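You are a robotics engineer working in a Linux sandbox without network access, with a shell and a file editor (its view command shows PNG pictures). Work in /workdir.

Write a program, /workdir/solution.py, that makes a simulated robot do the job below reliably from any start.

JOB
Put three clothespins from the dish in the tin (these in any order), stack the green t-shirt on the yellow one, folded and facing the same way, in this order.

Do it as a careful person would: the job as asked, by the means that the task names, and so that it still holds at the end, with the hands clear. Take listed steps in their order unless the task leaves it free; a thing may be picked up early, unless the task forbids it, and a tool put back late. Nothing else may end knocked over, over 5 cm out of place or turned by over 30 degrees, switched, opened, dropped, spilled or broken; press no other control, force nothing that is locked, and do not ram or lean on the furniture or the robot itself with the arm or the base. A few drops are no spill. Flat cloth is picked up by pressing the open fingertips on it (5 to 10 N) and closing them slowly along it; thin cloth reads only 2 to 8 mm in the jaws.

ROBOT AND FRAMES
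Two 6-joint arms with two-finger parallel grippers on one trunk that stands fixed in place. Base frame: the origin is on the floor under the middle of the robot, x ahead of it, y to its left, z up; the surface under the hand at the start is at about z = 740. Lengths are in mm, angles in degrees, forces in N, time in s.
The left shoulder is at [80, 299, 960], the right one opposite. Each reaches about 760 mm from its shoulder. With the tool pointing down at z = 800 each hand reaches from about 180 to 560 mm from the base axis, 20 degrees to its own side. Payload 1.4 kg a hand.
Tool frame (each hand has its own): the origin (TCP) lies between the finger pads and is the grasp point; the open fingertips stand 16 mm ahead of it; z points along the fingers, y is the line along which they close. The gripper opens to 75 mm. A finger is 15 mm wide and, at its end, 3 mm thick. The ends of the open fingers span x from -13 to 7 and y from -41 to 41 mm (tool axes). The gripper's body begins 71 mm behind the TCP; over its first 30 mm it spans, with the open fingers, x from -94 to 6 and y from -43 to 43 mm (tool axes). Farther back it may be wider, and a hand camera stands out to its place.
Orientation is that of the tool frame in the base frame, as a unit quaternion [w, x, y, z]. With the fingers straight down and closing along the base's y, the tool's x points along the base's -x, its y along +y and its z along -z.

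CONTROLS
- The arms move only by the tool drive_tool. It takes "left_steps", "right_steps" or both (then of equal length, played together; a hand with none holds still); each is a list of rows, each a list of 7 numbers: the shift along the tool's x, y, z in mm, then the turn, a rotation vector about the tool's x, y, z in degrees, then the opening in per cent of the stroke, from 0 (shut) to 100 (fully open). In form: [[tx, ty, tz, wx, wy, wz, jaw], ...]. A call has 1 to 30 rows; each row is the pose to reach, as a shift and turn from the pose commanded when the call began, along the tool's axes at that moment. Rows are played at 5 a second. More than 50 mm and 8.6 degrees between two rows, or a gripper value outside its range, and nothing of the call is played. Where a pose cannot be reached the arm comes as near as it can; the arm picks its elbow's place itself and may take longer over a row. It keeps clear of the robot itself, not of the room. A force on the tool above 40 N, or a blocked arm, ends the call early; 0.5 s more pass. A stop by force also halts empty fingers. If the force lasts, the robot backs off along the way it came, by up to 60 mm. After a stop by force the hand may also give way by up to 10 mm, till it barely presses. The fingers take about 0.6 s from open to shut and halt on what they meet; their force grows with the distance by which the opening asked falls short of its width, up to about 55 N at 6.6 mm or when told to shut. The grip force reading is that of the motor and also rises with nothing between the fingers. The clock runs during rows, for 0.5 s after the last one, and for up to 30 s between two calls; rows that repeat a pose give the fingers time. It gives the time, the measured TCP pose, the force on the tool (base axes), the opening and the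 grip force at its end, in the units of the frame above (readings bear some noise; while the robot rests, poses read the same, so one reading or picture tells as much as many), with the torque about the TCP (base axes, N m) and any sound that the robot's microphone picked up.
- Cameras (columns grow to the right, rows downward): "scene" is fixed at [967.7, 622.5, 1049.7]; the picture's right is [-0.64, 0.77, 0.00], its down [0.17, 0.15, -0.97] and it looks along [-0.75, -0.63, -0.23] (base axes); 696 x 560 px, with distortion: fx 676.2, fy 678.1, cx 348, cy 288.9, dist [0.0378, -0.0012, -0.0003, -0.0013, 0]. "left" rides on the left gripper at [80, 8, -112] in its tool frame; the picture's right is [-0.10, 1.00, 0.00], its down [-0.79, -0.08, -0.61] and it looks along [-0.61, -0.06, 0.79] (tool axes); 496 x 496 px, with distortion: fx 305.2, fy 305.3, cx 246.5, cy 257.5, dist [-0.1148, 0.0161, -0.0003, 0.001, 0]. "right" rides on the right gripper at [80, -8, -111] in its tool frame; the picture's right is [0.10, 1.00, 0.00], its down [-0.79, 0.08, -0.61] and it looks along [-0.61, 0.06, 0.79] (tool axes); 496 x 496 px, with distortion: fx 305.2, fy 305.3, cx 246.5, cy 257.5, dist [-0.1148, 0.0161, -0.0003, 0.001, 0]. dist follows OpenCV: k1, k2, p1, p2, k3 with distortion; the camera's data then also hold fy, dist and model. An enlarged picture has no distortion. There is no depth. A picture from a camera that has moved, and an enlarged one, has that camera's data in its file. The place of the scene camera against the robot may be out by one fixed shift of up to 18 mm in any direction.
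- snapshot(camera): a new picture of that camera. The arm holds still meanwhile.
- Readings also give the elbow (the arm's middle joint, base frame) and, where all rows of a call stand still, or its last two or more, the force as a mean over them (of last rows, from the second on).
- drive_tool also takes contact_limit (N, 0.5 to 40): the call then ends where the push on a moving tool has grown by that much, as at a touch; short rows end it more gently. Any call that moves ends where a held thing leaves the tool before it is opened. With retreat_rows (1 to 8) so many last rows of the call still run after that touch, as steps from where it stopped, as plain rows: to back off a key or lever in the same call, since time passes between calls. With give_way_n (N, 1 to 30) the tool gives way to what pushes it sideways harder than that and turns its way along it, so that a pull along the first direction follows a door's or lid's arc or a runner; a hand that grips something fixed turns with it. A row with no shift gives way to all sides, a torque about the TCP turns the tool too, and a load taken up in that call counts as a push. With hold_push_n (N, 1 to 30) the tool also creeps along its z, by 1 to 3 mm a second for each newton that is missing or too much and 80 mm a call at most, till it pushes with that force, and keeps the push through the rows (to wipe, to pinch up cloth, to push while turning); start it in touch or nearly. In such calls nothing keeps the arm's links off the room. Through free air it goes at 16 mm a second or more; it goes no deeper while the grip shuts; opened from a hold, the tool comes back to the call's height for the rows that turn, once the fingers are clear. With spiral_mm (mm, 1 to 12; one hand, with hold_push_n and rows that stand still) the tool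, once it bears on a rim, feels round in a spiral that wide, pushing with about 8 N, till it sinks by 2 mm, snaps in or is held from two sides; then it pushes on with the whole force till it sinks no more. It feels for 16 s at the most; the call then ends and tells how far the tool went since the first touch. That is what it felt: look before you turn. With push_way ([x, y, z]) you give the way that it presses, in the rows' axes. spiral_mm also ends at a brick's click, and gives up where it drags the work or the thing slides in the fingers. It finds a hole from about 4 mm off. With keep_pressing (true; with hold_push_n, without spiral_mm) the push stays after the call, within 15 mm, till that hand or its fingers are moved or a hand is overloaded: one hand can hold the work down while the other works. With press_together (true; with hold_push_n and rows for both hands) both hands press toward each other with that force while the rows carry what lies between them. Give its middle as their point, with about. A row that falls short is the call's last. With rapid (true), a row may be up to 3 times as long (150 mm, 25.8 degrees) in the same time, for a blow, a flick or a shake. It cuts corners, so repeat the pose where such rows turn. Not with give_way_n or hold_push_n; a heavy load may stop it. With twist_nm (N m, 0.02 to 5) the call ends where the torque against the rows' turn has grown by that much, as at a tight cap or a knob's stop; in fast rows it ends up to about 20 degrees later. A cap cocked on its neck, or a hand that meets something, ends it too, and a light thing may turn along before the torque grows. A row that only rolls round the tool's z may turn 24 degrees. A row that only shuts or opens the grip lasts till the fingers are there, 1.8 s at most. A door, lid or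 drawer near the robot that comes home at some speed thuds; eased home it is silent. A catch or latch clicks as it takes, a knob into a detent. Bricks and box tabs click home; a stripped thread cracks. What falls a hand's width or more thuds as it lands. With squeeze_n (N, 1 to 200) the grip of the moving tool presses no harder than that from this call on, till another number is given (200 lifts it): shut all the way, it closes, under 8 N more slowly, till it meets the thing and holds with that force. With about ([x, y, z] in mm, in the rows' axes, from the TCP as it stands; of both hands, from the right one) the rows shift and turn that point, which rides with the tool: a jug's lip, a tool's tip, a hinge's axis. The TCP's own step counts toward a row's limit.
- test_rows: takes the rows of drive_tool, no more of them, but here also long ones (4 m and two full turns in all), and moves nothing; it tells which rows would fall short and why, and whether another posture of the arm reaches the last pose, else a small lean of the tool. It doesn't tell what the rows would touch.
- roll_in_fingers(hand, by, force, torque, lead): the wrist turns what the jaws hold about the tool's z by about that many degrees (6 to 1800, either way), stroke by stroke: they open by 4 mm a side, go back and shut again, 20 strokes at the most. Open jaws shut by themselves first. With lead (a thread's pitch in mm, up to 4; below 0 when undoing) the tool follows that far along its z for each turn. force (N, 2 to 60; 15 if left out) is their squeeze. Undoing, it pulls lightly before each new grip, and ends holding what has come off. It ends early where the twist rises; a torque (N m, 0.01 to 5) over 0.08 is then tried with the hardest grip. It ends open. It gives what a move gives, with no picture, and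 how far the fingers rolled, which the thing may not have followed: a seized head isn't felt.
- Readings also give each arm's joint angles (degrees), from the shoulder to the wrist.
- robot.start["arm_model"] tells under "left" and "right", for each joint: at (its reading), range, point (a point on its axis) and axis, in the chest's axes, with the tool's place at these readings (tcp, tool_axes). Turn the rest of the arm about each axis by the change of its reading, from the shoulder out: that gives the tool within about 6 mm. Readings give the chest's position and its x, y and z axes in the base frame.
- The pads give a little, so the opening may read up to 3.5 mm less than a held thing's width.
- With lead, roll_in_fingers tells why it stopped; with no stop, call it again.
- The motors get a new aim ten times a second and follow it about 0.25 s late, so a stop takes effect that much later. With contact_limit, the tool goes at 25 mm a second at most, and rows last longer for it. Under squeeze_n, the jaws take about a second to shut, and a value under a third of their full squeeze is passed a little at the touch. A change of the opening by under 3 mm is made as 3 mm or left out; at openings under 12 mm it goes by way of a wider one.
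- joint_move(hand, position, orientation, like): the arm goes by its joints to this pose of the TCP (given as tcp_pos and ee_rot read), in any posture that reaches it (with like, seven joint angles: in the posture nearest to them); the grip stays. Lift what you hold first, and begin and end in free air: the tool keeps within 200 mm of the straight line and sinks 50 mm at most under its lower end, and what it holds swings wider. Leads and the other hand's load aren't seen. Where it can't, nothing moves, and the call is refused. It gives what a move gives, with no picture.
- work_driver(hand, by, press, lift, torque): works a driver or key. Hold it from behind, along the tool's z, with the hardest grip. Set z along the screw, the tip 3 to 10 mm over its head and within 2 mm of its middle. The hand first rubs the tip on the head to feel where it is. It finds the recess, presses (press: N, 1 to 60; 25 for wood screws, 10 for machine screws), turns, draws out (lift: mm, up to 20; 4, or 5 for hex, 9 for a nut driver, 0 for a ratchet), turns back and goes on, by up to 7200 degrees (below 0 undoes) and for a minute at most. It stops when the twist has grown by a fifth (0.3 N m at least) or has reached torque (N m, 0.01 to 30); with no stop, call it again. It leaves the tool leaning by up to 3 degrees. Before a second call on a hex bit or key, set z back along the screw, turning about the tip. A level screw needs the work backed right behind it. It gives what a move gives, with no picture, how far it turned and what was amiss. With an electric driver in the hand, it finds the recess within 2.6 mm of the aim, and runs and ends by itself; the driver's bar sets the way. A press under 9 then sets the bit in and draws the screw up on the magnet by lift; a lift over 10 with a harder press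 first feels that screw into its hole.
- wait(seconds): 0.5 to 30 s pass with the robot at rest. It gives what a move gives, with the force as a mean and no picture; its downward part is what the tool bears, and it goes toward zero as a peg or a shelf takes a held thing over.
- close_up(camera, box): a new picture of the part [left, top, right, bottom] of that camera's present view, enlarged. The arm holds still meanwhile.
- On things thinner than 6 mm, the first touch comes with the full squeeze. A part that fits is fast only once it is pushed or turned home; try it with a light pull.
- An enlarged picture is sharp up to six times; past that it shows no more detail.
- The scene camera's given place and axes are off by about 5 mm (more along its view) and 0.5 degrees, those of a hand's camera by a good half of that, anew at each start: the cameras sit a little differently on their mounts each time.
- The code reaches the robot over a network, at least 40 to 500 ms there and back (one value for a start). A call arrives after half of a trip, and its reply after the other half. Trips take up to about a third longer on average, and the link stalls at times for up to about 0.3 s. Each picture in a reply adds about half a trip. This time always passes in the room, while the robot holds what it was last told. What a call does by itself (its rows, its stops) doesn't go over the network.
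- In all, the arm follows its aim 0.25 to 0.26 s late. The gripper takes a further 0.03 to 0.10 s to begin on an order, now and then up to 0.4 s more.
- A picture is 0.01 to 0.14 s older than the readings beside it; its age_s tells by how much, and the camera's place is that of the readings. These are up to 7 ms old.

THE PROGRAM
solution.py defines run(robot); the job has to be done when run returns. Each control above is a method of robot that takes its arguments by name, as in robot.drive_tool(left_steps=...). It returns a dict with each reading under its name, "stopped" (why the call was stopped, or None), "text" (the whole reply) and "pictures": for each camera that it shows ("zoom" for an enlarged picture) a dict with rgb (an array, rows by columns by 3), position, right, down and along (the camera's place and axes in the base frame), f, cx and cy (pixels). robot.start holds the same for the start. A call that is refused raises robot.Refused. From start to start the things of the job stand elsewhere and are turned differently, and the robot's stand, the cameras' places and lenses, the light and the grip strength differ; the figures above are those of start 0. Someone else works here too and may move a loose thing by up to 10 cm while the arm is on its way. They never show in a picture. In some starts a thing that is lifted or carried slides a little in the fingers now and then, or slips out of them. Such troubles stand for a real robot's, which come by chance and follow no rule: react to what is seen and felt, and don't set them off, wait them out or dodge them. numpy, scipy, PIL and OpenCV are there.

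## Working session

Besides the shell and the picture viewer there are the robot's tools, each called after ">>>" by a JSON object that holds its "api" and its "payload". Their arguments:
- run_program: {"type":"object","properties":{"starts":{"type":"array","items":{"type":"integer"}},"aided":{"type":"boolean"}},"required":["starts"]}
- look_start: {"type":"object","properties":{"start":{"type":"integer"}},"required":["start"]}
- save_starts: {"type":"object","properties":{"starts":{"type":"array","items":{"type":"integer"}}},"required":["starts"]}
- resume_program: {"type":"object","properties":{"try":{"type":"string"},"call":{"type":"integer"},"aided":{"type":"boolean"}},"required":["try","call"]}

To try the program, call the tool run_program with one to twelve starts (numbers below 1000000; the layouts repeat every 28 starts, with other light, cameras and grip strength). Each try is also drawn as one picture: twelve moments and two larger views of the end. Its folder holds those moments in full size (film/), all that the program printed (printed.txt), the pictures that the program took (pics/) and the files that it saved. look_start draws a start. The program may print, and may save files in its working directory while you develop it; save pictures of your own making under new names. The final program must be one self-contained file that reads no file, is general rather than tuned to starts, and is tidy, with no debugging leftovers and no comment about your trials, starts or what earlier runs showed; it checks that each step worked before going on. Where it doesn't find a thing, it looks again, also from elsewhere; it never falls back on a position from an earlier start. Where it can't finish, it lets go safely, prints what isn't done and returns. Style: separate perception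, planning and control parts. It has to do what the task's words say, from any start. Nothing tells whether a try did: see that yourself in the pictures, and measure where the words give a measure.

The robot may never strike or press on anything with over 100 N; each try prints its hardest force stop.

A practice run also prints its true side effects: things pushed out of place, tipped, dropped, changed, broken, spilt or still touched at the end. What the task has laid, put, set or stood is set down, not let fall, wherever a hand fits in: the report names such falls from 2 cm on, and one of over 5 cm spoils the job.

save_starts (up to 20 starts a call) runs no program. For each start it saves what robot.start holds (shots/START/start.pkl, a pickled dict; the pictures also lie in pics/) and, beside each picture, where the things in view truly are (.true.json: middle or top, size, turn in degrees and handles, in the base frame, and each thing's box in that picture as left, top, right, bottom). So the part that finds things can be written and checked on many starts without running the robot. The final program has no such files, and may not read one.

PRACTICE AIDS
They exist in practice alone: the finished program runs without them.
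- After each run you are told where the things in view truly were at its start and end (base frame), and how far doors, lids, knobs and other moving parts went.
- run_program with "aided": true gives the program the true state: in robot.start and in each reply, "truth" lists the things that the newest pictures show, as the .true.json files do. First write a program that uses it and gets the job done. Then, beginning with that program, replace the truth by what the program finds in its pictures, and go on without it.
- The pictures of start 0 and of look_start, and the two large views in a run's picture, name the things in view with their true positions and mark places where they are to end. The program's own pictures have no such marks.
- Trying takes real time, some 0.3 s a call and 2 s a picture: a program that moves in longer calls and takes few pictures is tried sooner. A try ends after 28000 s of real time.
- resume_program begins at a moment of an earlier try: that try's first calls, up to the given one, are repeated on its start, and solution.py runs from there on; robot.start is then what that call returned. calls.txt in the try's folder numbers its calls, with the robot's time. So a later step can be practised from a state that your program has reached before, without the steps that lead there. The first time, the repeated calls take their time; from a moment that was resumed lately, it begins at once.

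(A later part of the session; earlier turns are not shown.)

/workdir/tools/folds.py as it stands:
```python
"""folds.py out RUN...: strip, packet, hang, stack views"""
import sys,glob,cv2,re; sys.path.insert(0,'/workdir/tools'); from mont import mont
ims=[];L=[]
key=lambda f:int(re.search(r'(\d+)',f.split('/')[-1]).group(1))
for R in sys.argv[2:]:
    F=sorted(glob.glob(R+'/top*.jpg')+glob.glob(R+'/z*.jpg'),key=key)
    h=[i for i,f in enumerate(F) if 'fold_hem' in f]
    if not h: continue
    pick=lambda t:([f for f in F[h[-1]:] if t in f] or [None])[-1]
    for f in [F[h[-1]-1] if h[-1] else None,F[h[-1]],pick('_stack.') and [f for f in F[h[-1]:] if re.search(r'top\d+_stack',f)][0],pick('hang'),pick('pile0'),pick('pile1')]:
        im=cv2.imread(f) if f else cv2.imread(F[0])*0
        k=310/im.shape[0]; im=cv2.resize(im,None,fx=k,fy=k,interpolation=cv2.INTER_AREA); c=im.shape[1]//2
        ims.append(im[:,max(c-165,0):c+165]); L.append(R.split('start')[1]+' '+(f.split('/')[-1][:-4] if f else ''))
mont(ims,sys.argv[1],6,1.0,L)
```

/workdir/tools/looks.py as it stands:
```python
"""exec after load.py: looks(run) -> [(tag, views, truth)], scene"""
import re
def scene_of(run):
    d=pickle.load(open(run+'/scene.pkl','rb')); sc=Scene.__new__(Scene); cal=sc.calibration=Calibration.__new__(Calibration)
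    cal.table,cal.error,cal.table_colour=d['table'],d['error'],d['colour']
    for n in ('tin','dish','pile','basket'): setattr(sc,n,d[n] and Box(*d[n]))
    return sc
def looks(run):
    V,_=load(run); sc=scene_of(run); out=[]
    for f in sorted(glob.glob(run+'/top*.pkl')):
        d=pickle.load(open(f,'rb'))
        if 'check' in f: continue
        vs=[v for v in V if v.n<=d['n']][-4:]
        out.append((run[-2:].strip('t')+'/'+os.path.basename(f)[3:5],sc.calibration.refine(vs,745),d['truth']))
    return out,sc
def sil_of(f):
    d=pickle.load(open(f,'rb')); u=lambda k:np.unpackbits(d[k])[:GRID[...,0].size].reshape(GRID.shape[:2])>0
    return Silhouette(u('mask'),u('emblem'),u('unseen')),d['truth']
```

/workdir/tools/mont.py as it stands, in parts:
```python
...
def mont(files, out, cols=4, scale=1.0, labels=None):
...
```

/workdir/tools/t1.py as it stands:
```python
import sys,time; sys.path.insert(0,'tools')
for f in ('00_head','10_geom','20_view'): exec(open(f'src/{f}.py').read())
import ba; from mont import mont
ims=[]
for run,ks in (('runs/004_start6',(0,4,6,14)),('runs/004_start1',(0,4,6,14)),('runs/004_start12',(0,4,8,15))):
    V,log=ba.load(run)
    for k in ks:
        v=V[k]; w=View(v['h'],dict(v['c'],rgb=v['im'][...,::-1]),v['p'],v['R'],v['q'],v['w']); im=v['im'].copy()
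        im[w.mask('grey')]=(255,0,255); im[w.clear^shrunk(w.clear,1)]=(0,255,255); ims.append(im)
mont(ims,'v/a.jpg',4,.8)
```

View /workdir/v/s.png

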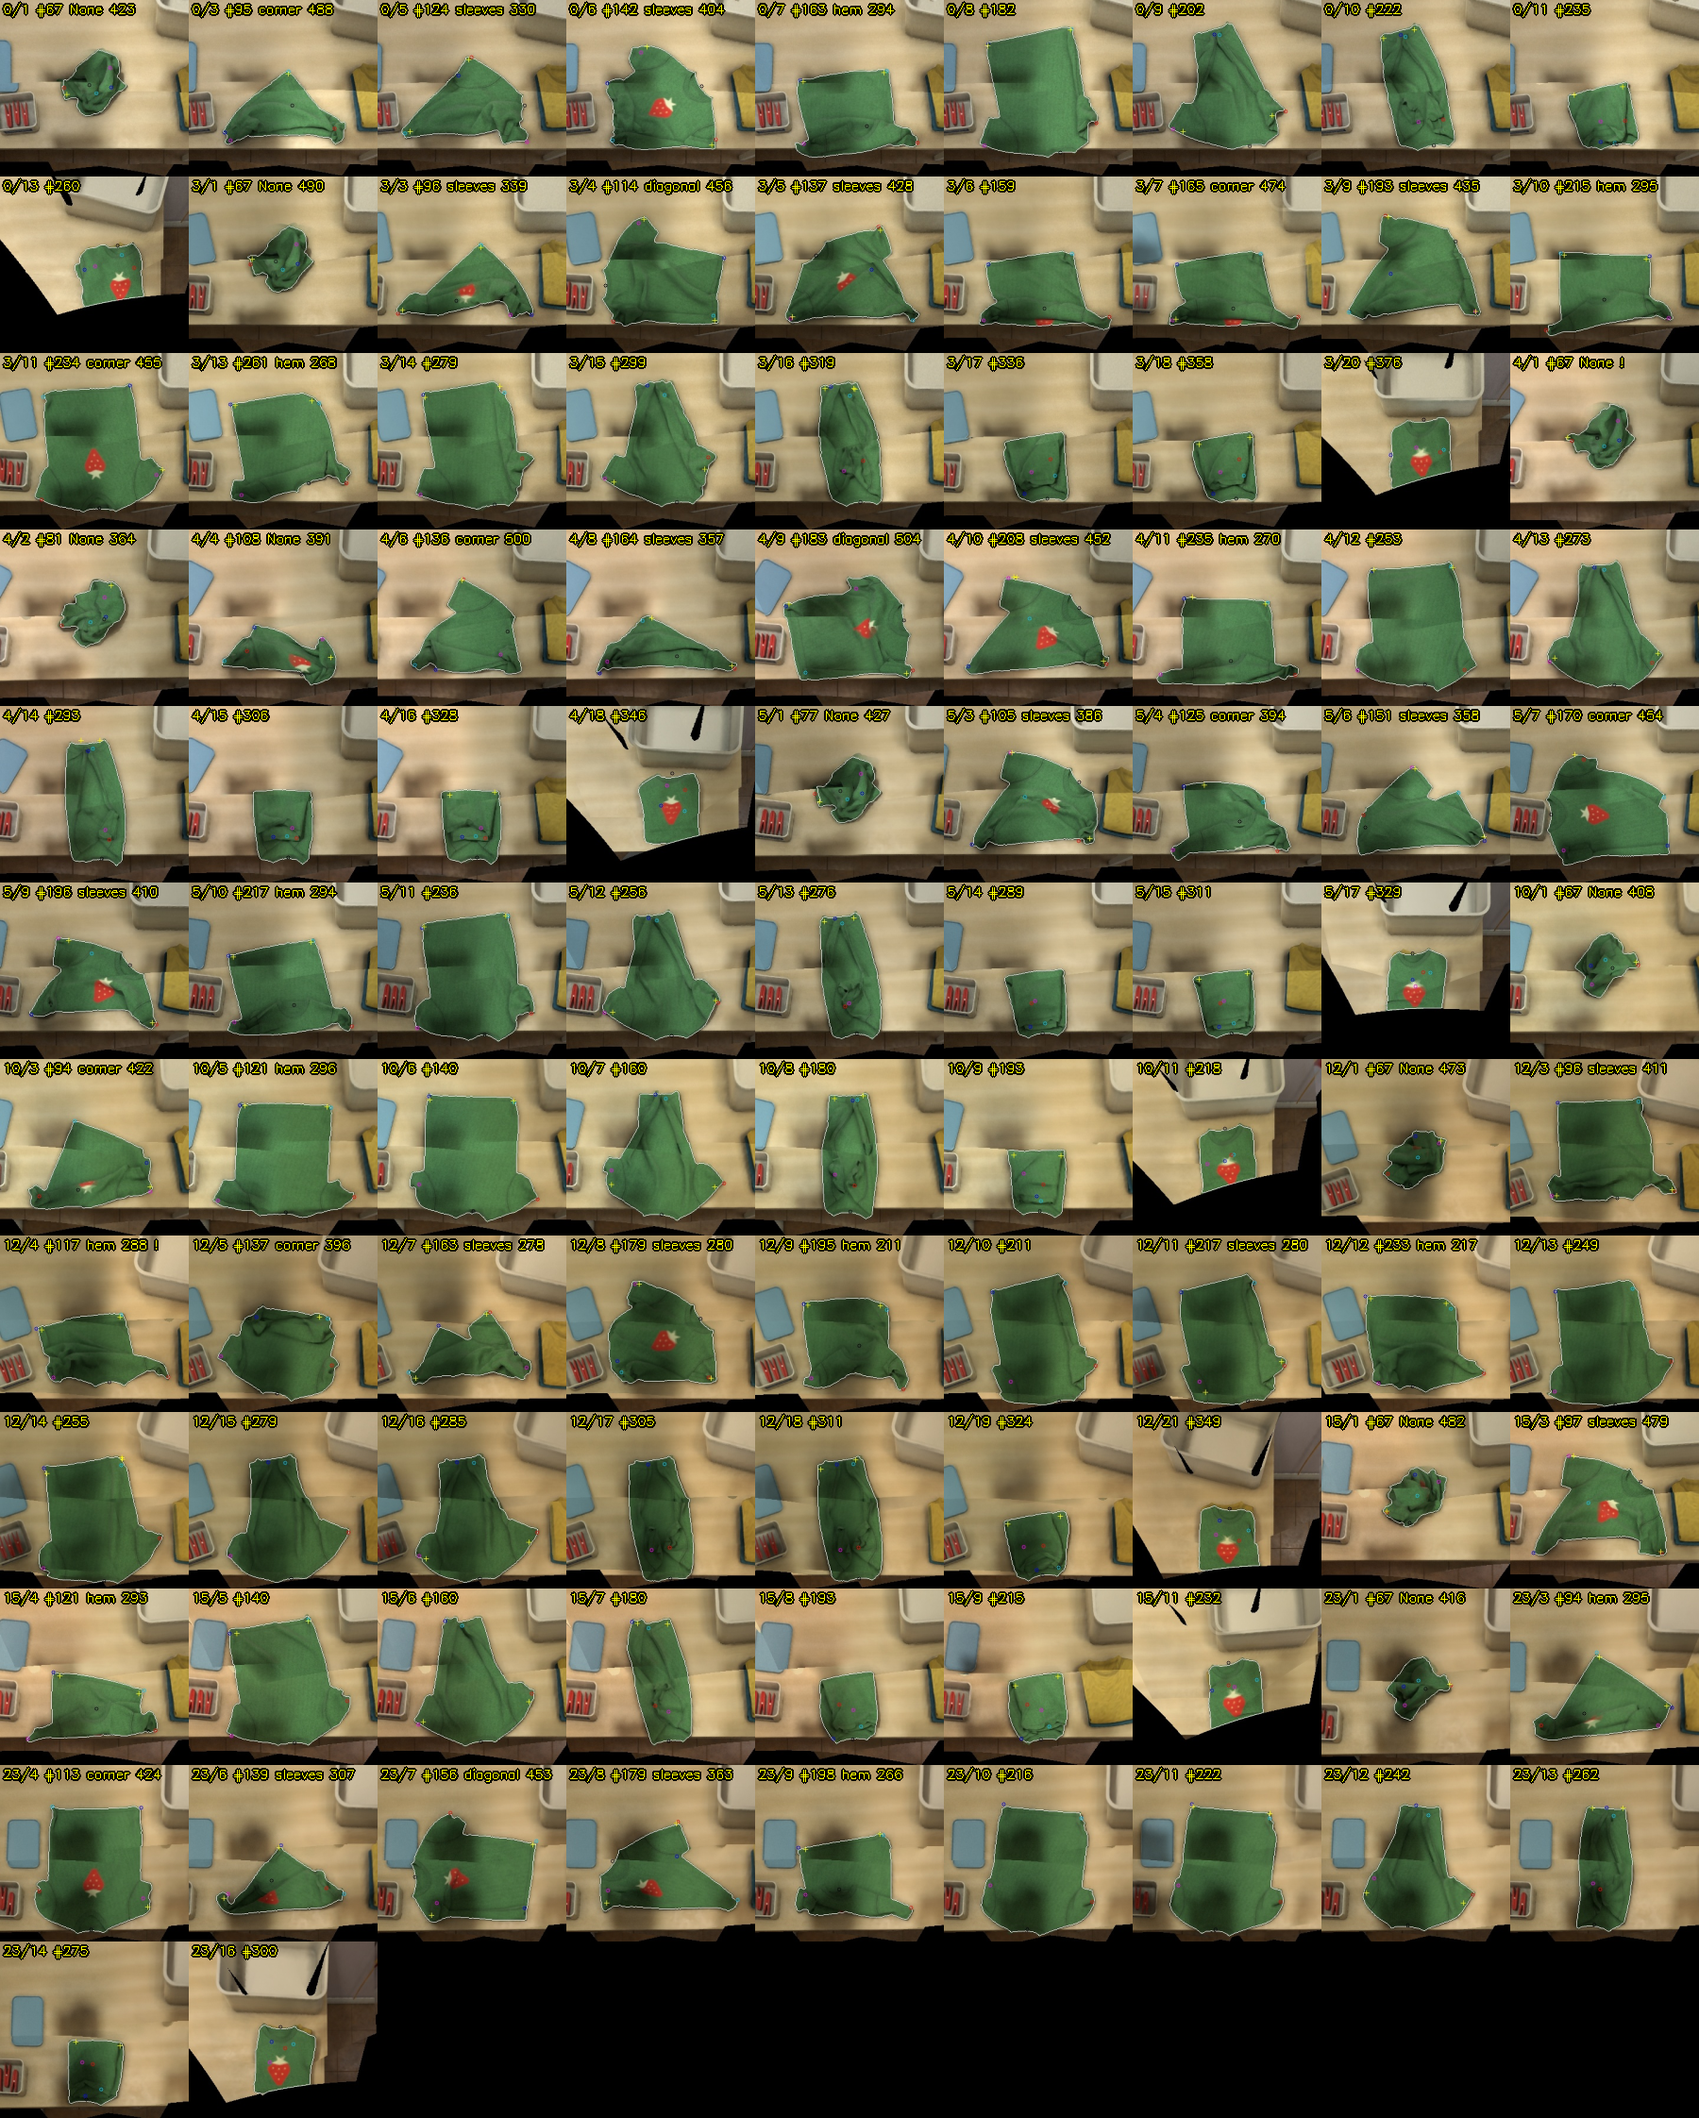

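```bash
cd /workdir && python3 tools/folds.py v/f.png runs/023_start0 runs/023_start3 runs/023_start4 runs/023_start5 runs/023_start10 runs/023_start12 runs/023_start15 runs/023_start23
```

```text
(no output)
```

View /workdir/v/f.png

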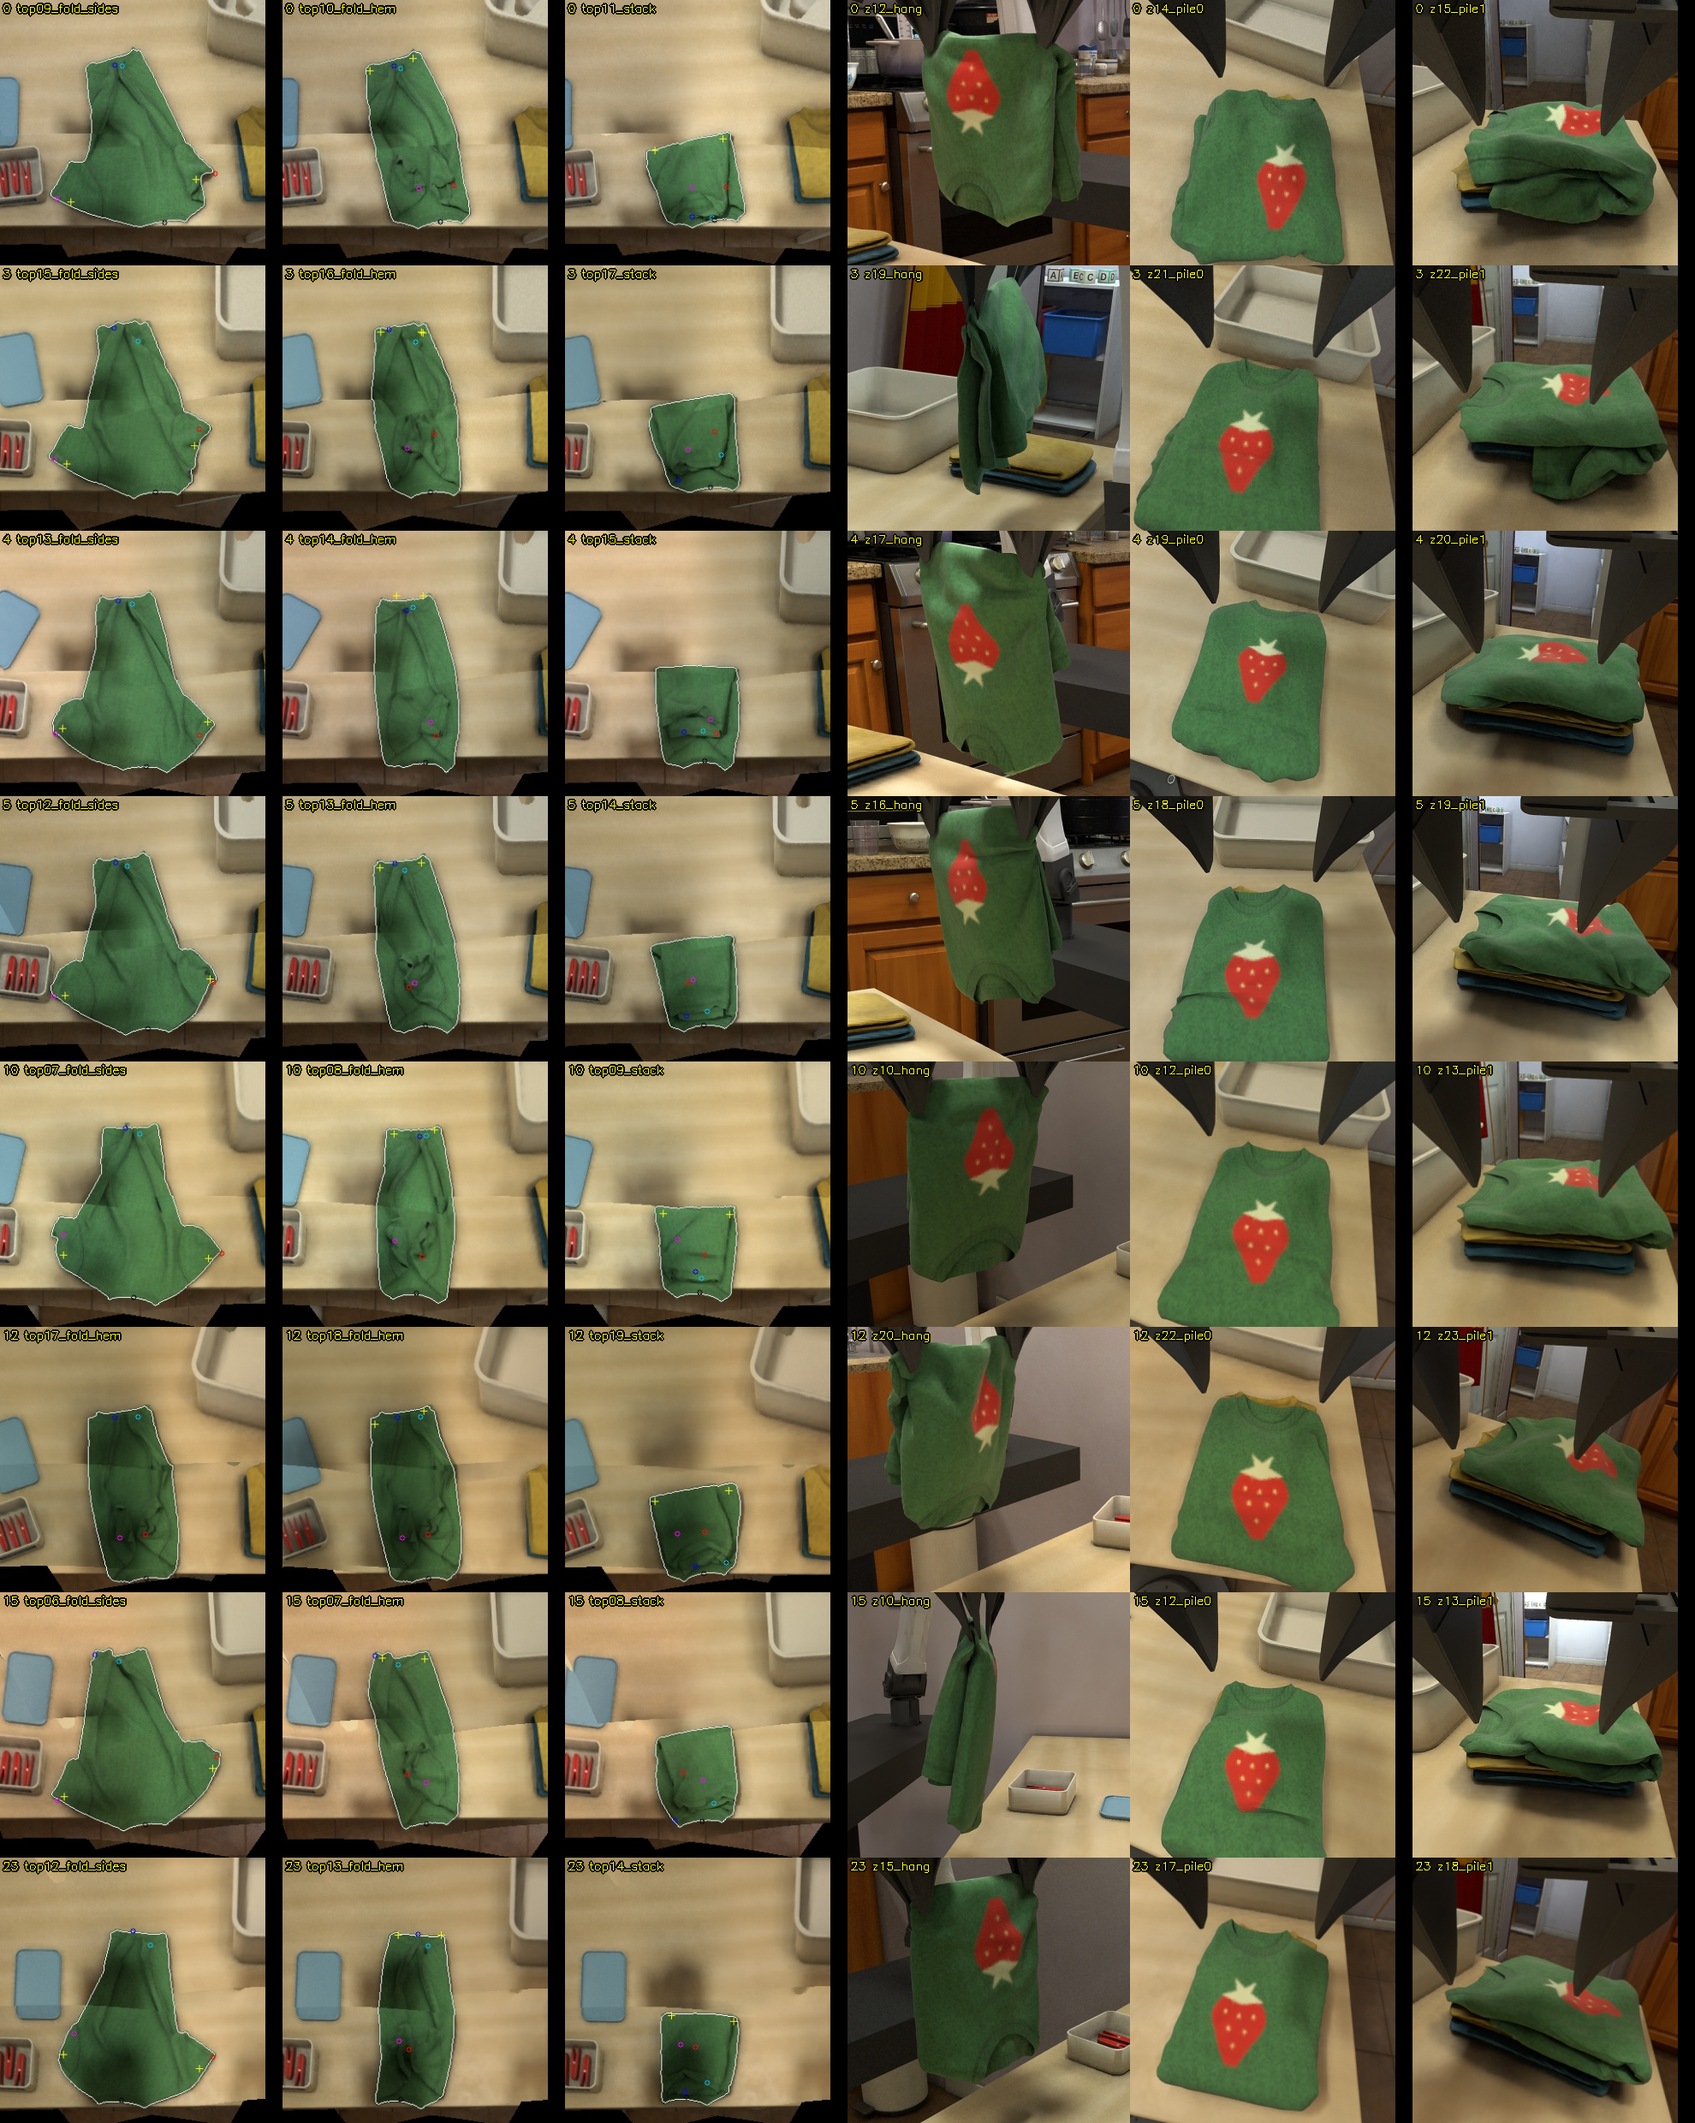

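```bash
cd /workdir && for r in 021_start15 018_start20 024_start2 023_start10 023_start4; do grep '^#' runs/$r/log.txt | tail -1 | cut -c1-60; grep '^#' runs/$r/log.txt | head -1 | cut -c1-60; done; grep -h FINAL runs/023_start{10,12,0}/log.txt; grep -h stack runs/023_*/printed.txt; grep -h BED runs/023_*/log.txt; ls runs/018_start20 | head -30
```

```text
#73 t=16.8 real=16 go/trial r1 L [479. 100. 912.] w49.7 F6 R
#1 t=2.6 real=1 go/trial r10 L [633.  97. 813.] w50.0 F6 R [
#46 t=389.1 real=200 rows=13 R [ 413.3 -246.9  899.4] w73.8 
#3 t=315.4 real=4 rows=6 L [ 301.9  172.  1057.1] w75.0 F[ 1
#63 t=71.0 real=61 go/series r0 
#1 t=2.8 real=1 run/go r10 L [ 299.  280. 1000.] w75.0 F3 R 
#225 t=436.6 real=1727 run/make_room r8 R [ 300. -385.  998.
#3 t=3.1 real=4 run/survey r6 L [ 299.  172. 1061.] w75.0 F2
#356 t=558.3 real=2294 run/make_room r16 R [ 300. -482. 1000
#3 t=2.8 real=4 run/survey r9 L [ 300.  170. 1060.] w74.9 F3
FINAL {'name': 'green t-shirt', 'centre': [402.0, -318.0, 797.0], 'corners': [[332.0, -419.0, 809.0], [546.0, -396.0, 785.0], [518.0, -222.0, 788.0], [295.0, -240.0, 794.0]], 'top_z': 823.0, 'own_corners': [[433.0, -306.0, 794.0], [454.0, -336.0, 784.0], [452.0, -328.0, 786.0], [422.0, -246.0, 791.0]], 'lies_open': 0.31, 'neck': [543.0, -306.0, 783.0]} {'name': 'folded yellow t-shirt', 'centre': [444.0, -311.0, 771.0], 'size': [189.0, 229.0, 21.0], 'yaw': -81.0, 'tilt': 0, 'foot_top_z': [761.0, 782.0]}
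FINAL {'name': 'green t-shirt', 'centre': [326.0, -276.0, 796.0], 'corners': [[440.0, -352.0, 793.0], [448.0, -181.0, 785.0], [242.0, -176.0, 784.0], [244.0, -385.0, 770.0]], 'top_z': 826.0, 'own_corners': [[410.0, -244.0, 789.0], [376.0, -342.0, 785.0], [342.0, -310.0, 797.0], [362.0, -231.0, 803.0]], 'lies_open': 0.29, 'neck': [451.0, -277.0, 783.0]} {'name': 'folded yellow t-shirt', 'centre': [376.0, -269.0, 771.0], 'size': [189.0, 229.0, 21.0], 'yaw': -89.0, 'tilt': 0, 'foot_top_z': [761.0, 782.0]}
FINAL {'name': 'green t-shirt', 'centre': [425.0, -401.0, 794.0], 'corners': [[346.0, -507.0, 786.0], [562.0, -468.0, 773.0], [508.0, -290.0, 782.0], [329.0, -300.0, 776.0]], 'top_z': 822.0, 'own_corners': [[462.0, -307.0, 786.0], [512.0, -434.0, 793.0], [469.0, -475.0, 792.0], [475.0, -344.0, 784.0]], 'lies_open': 0.32, 'neck': [544.0, -420.0, 783.0]} {'name': 'folded yellow t-shirt', 'centre': [452.0, -390.0, 771.0], 'size': [189.0, 229.0, 21.0], 'yaw': -82.0, 'tilt': 0, 'foot_top_z': [761.0, 782.0]}
[260] stack [1.7 0.3] [196.6 225.1] 0.88 [-54.8 -27.8]
[218] stack [ 0.6 -2.7] [201.9 201.4] 0.86 [-51.7  -0.7]
[349] stack [-19.1  -3.9] [215.6 202.2] 0.88 [-65.1  -0.7]
[232] stack [1.5 3.1] [212.  194.4] 0.85 [-41.6   9. ]
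[300] stack [-13.1   1.5] [227.9 208. ] 0.83 [-59.6  21.4]
[376] stack [4.4 8.9] [225.  212.1] 0.84 [-38.3   6.6]
[346] stack [ 3.6 -2.3] [230.5 203.7] 0.9 [-6.9 -1.5]
[329] stack [-2.6 -2.1] [212.4 194.8] 0.88 [-53.1   2.1]
BED Flat(collar=array([236.8, -74.6]), yaw=8)
BED Flat(collar=array([241. , -76.5]), yaw=8)
BED Flat(collar=array([235.4,  89.1]), yaw=-2)
BED Flat(collar=array([195.,  69.]), yaw=8)
BED Flat(collar=array([ 238.4, -140.9]), yaw=8)
BED Flat(collar=array([236.3, -21. ]), yaw=2)
BED Flat(collar=array([215., 159.]), yaw=-4)
BED Flat(collar=array([239.7,   1. ]), yaw=0)
BED Flat(collar=array([237.9, -29. ]), yaw=6)
BED Flat(collar=array([236.2, -36.7]), yaw=0)
BED Flat(collar=array([237.8, -62.9]), yaw=8)
BED Flat(collar=array([234.6,  95. ]), yaw=-2)
calls.txt
film
film.png
log.pkl
log.txt
pics
printed.txt
solution.py
top01_packet.jpg
top01_packet.pkl
z01_tr_got.jpg
z02_tr_hang.jpg
z03_pile0.jpg
z04_pile1.jpg
z05_pile0.jpg
z06_pile1.jpg
```

```bash
cd /workdir && timeout 500 python3 /tmp/t1.py
```

```text
0 022_25/3  None air 403       area   41 base  404 depth   98 dl  193 dr  258 ang  129 print     0 L SR  9 far HL 15 R SL 60
1 020_15/4   air 413 air 446   area   36 base  448 depth   99 dl  238 dr  252 ang  153 print   820 L HL 14 far HR 75 R SR 32
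2 020_23/19  air 397 air 527   area   42 base  480 depth  123 dl  180 dr  370 ang  160 print  1560 L HL  7 far SL112 R SR  9
3 020_6/9   air 419 air       area   41 base  319 depth  131 dl  163 dr  257 ang  143 print    64 L SL 11 far SL166 R SR 20
4 022_23/3  None air 377       area   43 base  411 depth  131 dl  334 dr  167 ang  135 print   448 L SR 59 far HL139 R SL  9
5 023_1/21 diagonal           area   25 base  178 depth  138 dl  168 dr  161 ang  142 print     0 L SR 60 far SL 83 R HL 16
6 023_4/4  None air 364       area   43 base  381 depth  144 dl  183 dr  305 ang  122 print  1636 L HR 17 far HL 14 R SL121
7 023_9/13 None air 475       area   44 base  463 depth  144 dl  220 dr  330 ang  137 print     0 L SR  5 far HL 16 R SL 14
8 022_5/3  None air 415       area   58 base  442 depth  150 dl  294 dr  242 ang  140 print     0 L HR  4 far HL 92 R SL 19
9 023_25/8  corner air 448     area   48 base  473 depth  151 dl  297 dr  264 ang  130 print     0 L SR 20 far HR 60 R HL 10
10 023_9/11 corner air 424     area   57 base  461 depth  156 dl  342 dr  221 ang  144 print     0 L SL 21 far HL  4 R SR 10
11 020_23/4   air 407 air 491   area   59 base  514 depth  172 dl  319 dr  300 ang  101 print   308 L SR 15 far HR  7 R HL 12
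12 023_25/17 corner air 411     area   53 base  448 depth  175 dl  361 dr  220 ang  103 print     0 L SL 39 far HL  3 R HR  2
13 023_1/8  corner air         area   24 base  152 depth  182 dl  204 dr  192 ang   84 print     0 L SR 68 far HR 36 R HL 73
14 023_4/8  corner air 500     area   48 base  474 depth  183 dl  255 dr  348 ang  115 print     0 L HL 12 far HR 22 R SR 12
15 023_23/6  corner air 424     area   51 base  420 depth  184 dl  282 dr  277 ang   98 print  1892 L SL 47 far HL  9 R HR 21
16 020_12/4   air 402 air 482   area   46 base  446 depth  185 dl  270 dr  311 ang  100 print  1700 L SL 18 far HL 13 R HR  0
17 020_23/8   air 413 air 469   area   57 base  464 depth  186 dl  310 dr  284 ang   98 print     0 L HR 15 far SR 19 R SL 63
18 022_23/11 None air 337       area   62 base  378 depth  196 dl  209 dr  362 ang  127 print   204 L SR 13 far SL149 R HR 70
19 023_9/6  corner air 422     area   63 base  468 depth  198 dl  307 dr  306 ang  104 print  2752 L SL 49 far HL  9 R HR  5
20 020_6/19  air 394 air 496   area   47 base  394 depth  199 dl  309 dr  255 ang   92 print  1396 L SL 17 far HL  4 R HR  9
21 023_25/10 None air 505       area   48 base  454 depth  204 dl  312 dr  299 ang  101 print   836 L SR  7 far HR  2 R HL  5
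22 022_12/12 hem air 436        area   52 base  408 depth  206 dl  344 dr  245 ang  108 print     0 L SR 89 far SL  7 R HL  3
23 023_2/7  corner air 428     area   66 base  430 depth  206 dl  301 dr  294 ang   93 print     0 L SR 34 far HR 10 R SL 20
24 023_12/7  corner air 396     area   54 base  403 depth  218 dl  348 dr  254 ang   93 print     0 L HR 30 far SR 10 R SL 21
25 020_6/11  air 486           area   54 base  482 depth  221 dl  299 dr  356 ang   94 print  1632 L HL 13 far HR 10 R SR  2
26 022_0/16 None air 375       area   58 base  425 depth  222 dl  318 dr  298 ang   99 print     0 L SL121 far SR  8 R HL 38
27 022_14/14 None air 423       area   65 base  410 depth  225 dl  245 dr  386 ang  105 print     0 L HL 25 far HR 15 R SR180
28 022_12/19 None air 506       area   53 base  409 depth  227 dl  311 dr  300 ang  121 print     0 L HL 26 far SL  4 R SR 22
29 022_14/10 hem air 462        area   68 base  383 depth  229 dl  397 dr  237 ang  108 print   692 L SR214 far HR 24 R HL  6
30 022_2/5  None air 514       area   50 base  424 depth  232 dl  340 dr  291 ang   94 print     0 L SR 11 far HR  5 R HL  4
31 023_0/3  None air 423       area   55 base  402 depth  232 dl  318 dr  296 ang  104 print     0 L SL 18 far HR  8 R SR 43
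32 023_1/10 None air 420       area   65 base  394 depth  234 dl  285 dr  329 ang  138 print     0 L HL 42 far HR 13 R SR 13
33 023_3/3  None air 490       area   57 base  460 depth  235 dl  368 dr  294 ang  100 print  1436 L SR  3 far HR  5 R HL 10
34 022_14/3  None air 468       area   50 base  392 depth  237 dl  340 dr  280 ang  103 print   708 L SR  6 far HR  8 R HL 17
35 022_23/16 side air 388       area   83 base  441 depth  237 dl  264 dr  401 ang  127 print  1884 L HR 65 far HL 52 R SR 97
36 022_23/8  None air 413       area   68 base  434 depth  238 dl  343 dr  303 ang   91 print  1404 L SL152 far HR111 R HL 91
37 023_23/3  None air 416       area   74 base  448 depth  240 dl  339 dr  317 ang  100 print     4 L SR 36 far HR 10 R HL 39
38 022_10/3  None air 456       area   81 base  488 depth  242 dl  408 dr  290 ang  111 print     0 L SR 38 far SL  2 R HL  8
39 022_2/15 None air 456       area   69 base  416 depth  247 dl  303 dr  344 ang  103 print  1688 L SL 76 far SR  7 R HR 12
40 020_6/4   air 438 air 487   area   67 base  488 depth  250 dl  408 dr  300 ang  102 print     0 L SR  5 far SL 13 R HL 11
41 023_9/9  None air 394       area   74 base  450 depth  254 dl  392 dr  296 ang  109 print     0 L SR 50 far SL  9 R HL 18
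42 023_10/3  None air 408       area   79 base  415 depth  261 dl  319 dr  349 ang   99 print   368 L SR 39 far HR  3 R SL 13
43 022_5/15 None air 384       area   99 base  419 depth  262 dl  274 dr  427 ang   99 print  1820 L SL107 far SR 16 R HL  6
44 023_1/19 corner air 398     area   67 base  378 depth  263 dl  341 dr  309 ang  100 print   628 L SR  4 far HR  7 R HL136
45 023_2/9  diagonal 452       area   82 base  452 depth  264 dl  427 dr  289 ang   95 print     0 L SL 46 far SR 12 R HR  4
46 023_5/9  corner air 454     area   75 base  430 depth  264 dl  287 dr  413 ang  140 print  3220 L HL  6 far SL 38 R SR  2
47 022_3/3  None air 374       area   81 base  461 depth  266 dl  343 dr  361 ang   93 print     0 L HR  5 far SR  4 R SL 35
48 023_0/5  corner air 488     area   72 base  424 depth  267 dl  347 dr  335 ang  109 print     0 L HR 10 far SR  1 R SL 11
49 023_25/5  corner air 462     area   81 base  462 depth  270 dl  295 dr  438 ang  113 print     0 L HL  3 far SL 15 R SR 31
50 023_5/6  corner air 394     area   78 base  429 depth  272 dl  346 dr  346 ang  105 print     0 L SR133 far SL  4 R HL  7
51 022_12/3  None air 473       area   74 base  431 depth  278 dl  413 dr  305 ang  139 print  2396 L SL 24 far SR 65 R HR  2
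52 023_23/8  diagonal 453       area   83 base  456 depth  278 dl  384 dr  338 ang  103 print  2464 L SL 61 far SR  8 R HR 16
53 023_25/19 diagonal 478       area   75 base  420 depth  278 dl  383 dr  320 ang  101 print  1912 L SL 36 far SR  3 R HR 17
54 023_25/13 corner air 492     area   83 base  448 depth  281 dl  290 dr  468 ang  112 print     0 L HR  3 far SR 10 R SL  7
55 022_0/3  None air 374       area   96 base  400 depth  283 dl  349 dr  344 ang  176 print   444 L SR 14 far HR142 R SL 43
56 020_12/12  air 451           area   92 base  446 depth  284 dl  294 dr  467 ang  107 print     0 L SL 33 far HL 18 R SR 11
57 020_15/13  air 472           area   74 base  448 depth  285 dl  425 dr  315 ang   95 print     0 L SL 36 far SR  6 R HR  6
58 023_25/3  None air 409       area   92 base  462 depth  285 dl  320 dr  426 ang   98 print     0 L HR  6 far SR  7 R SL 42
59 022_10/6  None air 469       area   93 base  491 depth  286 dl  317 dr  456 ang  112 print     0 L HR 10 far SR  7 R SL  2
60 022_4/3  None air 435       area   95 base  459 depth  289 dl  338 dr  405 ang  109 print     0 L HR  6 far SR 17 R SL 50
61 020_23/11  air 444           area   88 base  498 depth  291 dl  442 dr  335 ang  101 print     0 L SR 18 far SL 13 R HL  7
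62 020_23/12  air 444           area   88 base  506 depth  291 dl  452 dr  332 ang   86 print     0 L SR 24 far SL  8 R HL  7
63 022_5/11 hem air 455        area   88 base  418 depth  291 dl  457 dr  299 ang  101 print     0 L SL 13 far HR 13 R SR 11
64 023_9/3  None air 434       area  101 base  455 depth  292 dl  325 dr  427 ang   99 print     0 L SR 19 far HR  7 R SL  5
65 022_12/16 None air 477       area   87 base  458 depth  294 dl  429 dr  328 ang   98 print     0 L SR 43 far SL  6 R HL  1
66 022_23/20 None air 368       area   87 base  408 depth  294 dl  404 dr  321 ang  139 print     0 L SR 22 far SL 97 R HL 53
67 023_1/12 corner air 480     area   76 base  400 depth  297 dl  431 dr  310 ang  102 print     0 L SL 16 far SR  1 R HR 59
68 023_4/6  None air 391       area   74 base  375 depth  297 dl  334 dr  372 ang   99 print     0 L HR 14 far SR  6 R SL 91
69 020_15/7   air 510           area   69 base  442 depth  299 dl  319 dr  444 ang   96 print     0 L HL 14 far SL  6 R SR 16
70 023_4/10 diagonal 504       area   96 base  485 depth  300 dl  338 dr  446 ang  101 print  3236 L HL 13 far SL  7 R SR  9
71 022_0/10 hem air 480        area   86 base  398 depth  305 dl  316 dr  438 ang  138 print     0 L HL 44 far SL 22 R SR  2
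72 022_2/8  None air 470       area   95 base  456 depth  305 dl  474 dr  319 ang  107 print  2500 L SL 12 far SR  7 R HR 20
73 023_3/5  diagonal 456       area   91 base  450 depth  305 dl  443 dr  331 ang  108 print  1312 L SL 15 far SR  1 R HR 26
74 023_2/3  None air 485       area  101 base  446 depth  307 dl  367 dr  393 ang  177 print     0 L SL 12 far HL139 R SR 16
75 023_1/16 None air 472       area   77 base  358 depth  309 dl  442 dr  311 ang  108 print   968 L SL 11 far SR  7 R HR 26
76 023_2/4  diagonal 434       area   55 base  418 depth  309 dl  344 dr  407 ang   92 print     0 L HL 10 far SL  4 R SR  8
77 020_12/15  air 459           area   97 base  454 depth  310 dl  322 dr  482 ang  111 print  1060 L HL 46 far SL 13 R SR  6
78 023_5/3  None air 427       area   93 base  414 depth  310 dl  339 dr  416 ang  110 print  1316 L HL  4 far SL  4 R SR 55
79 023_9/15 None air 465       area   94 base  457 depth  310 dl  423 dr  352 ang   97 print  2424 L SR 14 far HL  1 R SL 11
80 023_3/13 corner air 455     area  106 base  413 depth  314 dl  322 dr  465 ang   97 print     0 L SL 35 far HL  9 R SR 37
81 020_23/14  air 532           area  100 base  519 depth  317 dl  494 dr  346 ang  102 print     0 L SR 15 far SL 10 R HL  1
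82 023_9/17 corner air 448     area   99 base  465 depth  320 dl  463 dr  345 ang  104 print  2072 L SL 25 far SR  3 R HR 15
83 020_1/3   air 477           area   85 base  406 depth  322 dl  332 dr  459 ang   99 print  2576 L HL 10 far SL  8 R SR 16
84 022_2/3  None air 420       area   81 base  303 depth  326 dl  331 dr  406 ang   71 print     0 L HR 70 far SR 23 R SL 80
85 020_12/7   air 466           area   88 base  456 depth  328 dl  465 dr  352 ang   92 print     0 L SR 25 far SL  7 R HL  2
86 023_10/5  corner air 422     area  130 base  474 depth  328 dl  343 dr  497 ang  101 print     0 L SL 16 far HL  8 R SR  4
87 020_12/18  air 492           area   94 base  446 depth  329 dl  468 dr  347 ang   92 print     0 L SR 24 far SL 14 R HL  4
88 020_6/14  air 485           area   80 base  468 depth  329 dl  466 dr  357 ang  105 print     0 L SR 14 far SL 11 R HL  9
89 023_15/3  None air 482       area   92 base  446 depth  329 dl  350 dr  464 ang  108 print  3224 L HL  5 far SL  3 R SR 16
90 023_3/9  corner air 474     area   98 base  446 depth  330 dl  358 dr  451 ang  117 print     0 L HR  3 far SR 14 R SL 18
91 023_12/3  None air 473       area  109 base  422 depth  331 dl  451 dr  351 ang   99 print     0 L SL  8 far HR 16 R SR  9
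92 022_1/3  None air 473       area   80 base  365 depth  336 dl  350 dr  428 ang  104 print  2292 L HL  9 far SL  6 R SR 25
93 022_15/3  None air 480       area   93 base  446 depth  337 dl  356 dr  472 ang  103 print  2692 L HL  9 far SL  9 R SR 14
94 023_1/5  None air 515       area   97 base  362 depth  346 dl  358 dr  439 ang  101 print   120 L SR 20 far HR 13 R SL  7
95 023_1/3  None air 474       area   87 base  348 depth  348 dl  356 dr  443 ang  102 print     0 L HR  9 far SR  5 R SL  9
```

```bash
cd /workdir && python3 - <<'E'
import sys,glob; sys.path.insert(0,'tools'); from mont import mont
F=[]
for s,ks in ((0,(7,8,9,10,11)),(3,(13,14,15,16,17)),(15,(4,5,6,7,8)),(5,(10,11,12,13,14))):
    F+=[glob.glob(f'runs/023_start{s}/top{k:02d}*.jpg')[0] for k in ks]
mont(F,'v/a.jpg',5,1.22)
E
grep -E "FLAT|PINCH|HOVER|LOOK" runs/023_start0/log.txt | tail -32 | cut -c1-260
```

```text
LOOK 7 do call 163 area 89116 middle [390.3 -28.3] emblem 0 {'own_corners': [[506.0, 138.0, 742.0], [539.0, -156.0, 742.0], [294.0, -259.0, 779.0], [291.0, 127.0, 745.0]], 'neck': [350.0, -88.0, 759.0], 'lies_open': 0.6, 'top_z': 784.0}
FLAT 0 1 [109.  -55.1] 6 48.3
FLAT 270 1 [108.3 -58.3] 8 6.2
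FLAT 0 0 [370.5 171.5] -86 36.6
FLAT 270 3 [108.3 -58.2] 8 6.2
HOVER left [494.9 132.8] [ 8. -4.]
HOVER right [ 526.9 -144.8] [6. 0.]
PINCH left [502.2 128.8] 3 0.0
PINCH right [ 532.9 -144.4] 7 0.0
LOOK 8 do call 182 area 129744 middle [455.  -48.9] emblem 0 {'own_corners': [[628.0, 120.0, 742.0], [680.0, -161.0, 742.0], [360.0, -245.0, 748.0], [284.0, 135.0, 752.0]], 'neck': [261.0, -124.0, 734.0], 'lies_open': 0.88, 'top_z': 781.0}
FLAT 0 1 [246.2 -91.1] 10 8.4
FLAT 270 1 [ 246.1 -101.3] 12 2.3
HOVER left [617.1 116.5] [8. 6.]
PINCH left [624.5 122.4] 27 0.0
HOVER right [ 665.2 -160.4] [14.  2.]
PINCH right [ 679.2 -157.9] 36 0.0
LOOK 9 fold_sides call 202 area 97980 middle [453.2 -43.5] emblem 0 {'own_corners': [[662.0, 1.0, 756.0], [661.0, -18.0, 766.0], [401.0, -242.0, 754.0], [341.0, 141.0, 750.0]], 'neck': [283.0, -119.0, 745.0], 'lies_open': 0.67, 'top_z': 780.0}
HOVER left [331.1 109.4] [ 2. -2.]
PINCH left [332.4 107.5] 3 0.0
HOVER right [ 384.4 -197. ] [2. 2.]
PINCH right [ 386.3 -194.5] 2 0.0
LOOK 10 fold_hem call 222 area 75264 middle [472.1 -53.3] emblem 0 {'own_corners': [[661.0, -1.0, 755.0], [655.0, -18.0, 769.0], [372.0, -145.0, 771.0], [365.0, -61.0, 763.0]], 'neck': [285.0, -113.0, 743.0], 'lies_open': 0.52, 'top_z': 777.0}
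HOVER left [643.6  51.3] [6. 6.]
HOVER right [675.3 -55.6] [8. 6.]
PINCH left [649.   57.2] 43 0.0
PINCH right [679.8 -47. ] 52 0.0
LOOK 11 stack call 235 area 41004 middle [383.1 -74.4] emblem 0 {'own_corners': [[296.0, -62.0, 749.0], [294.0, -110.0, 744.0], [368.0, -143.0, 755.0], [366.0, -61.0, 760.0]], 'neck': [288.0, -115.0, 742.0], 'lies_open': 0.29, 'top_z': 780.0}
HOVER left [454.9  32.5] [ 2. -4.]
HOVER right [ 484.5 -138. ] [0. 2.]
PINCH left [456.1  28.6] 22 0.0
PINCH right [ 484.5 -135.6] 31 0.0
LOOK 13 check_stack call 260 area 39136 middle [ 446.6 -394.6] emblem 3148 {'own_corners': [[462.0, -307.0, 786.0], [512.0, -434.0, 793.0], [469.0, -475.0, 792.0], [475.0, -344.0, 784.0]], 'neck': [544.0, -420.0, 783.0], 'lies_open': 0.32, 'top_z': 822.0}
```

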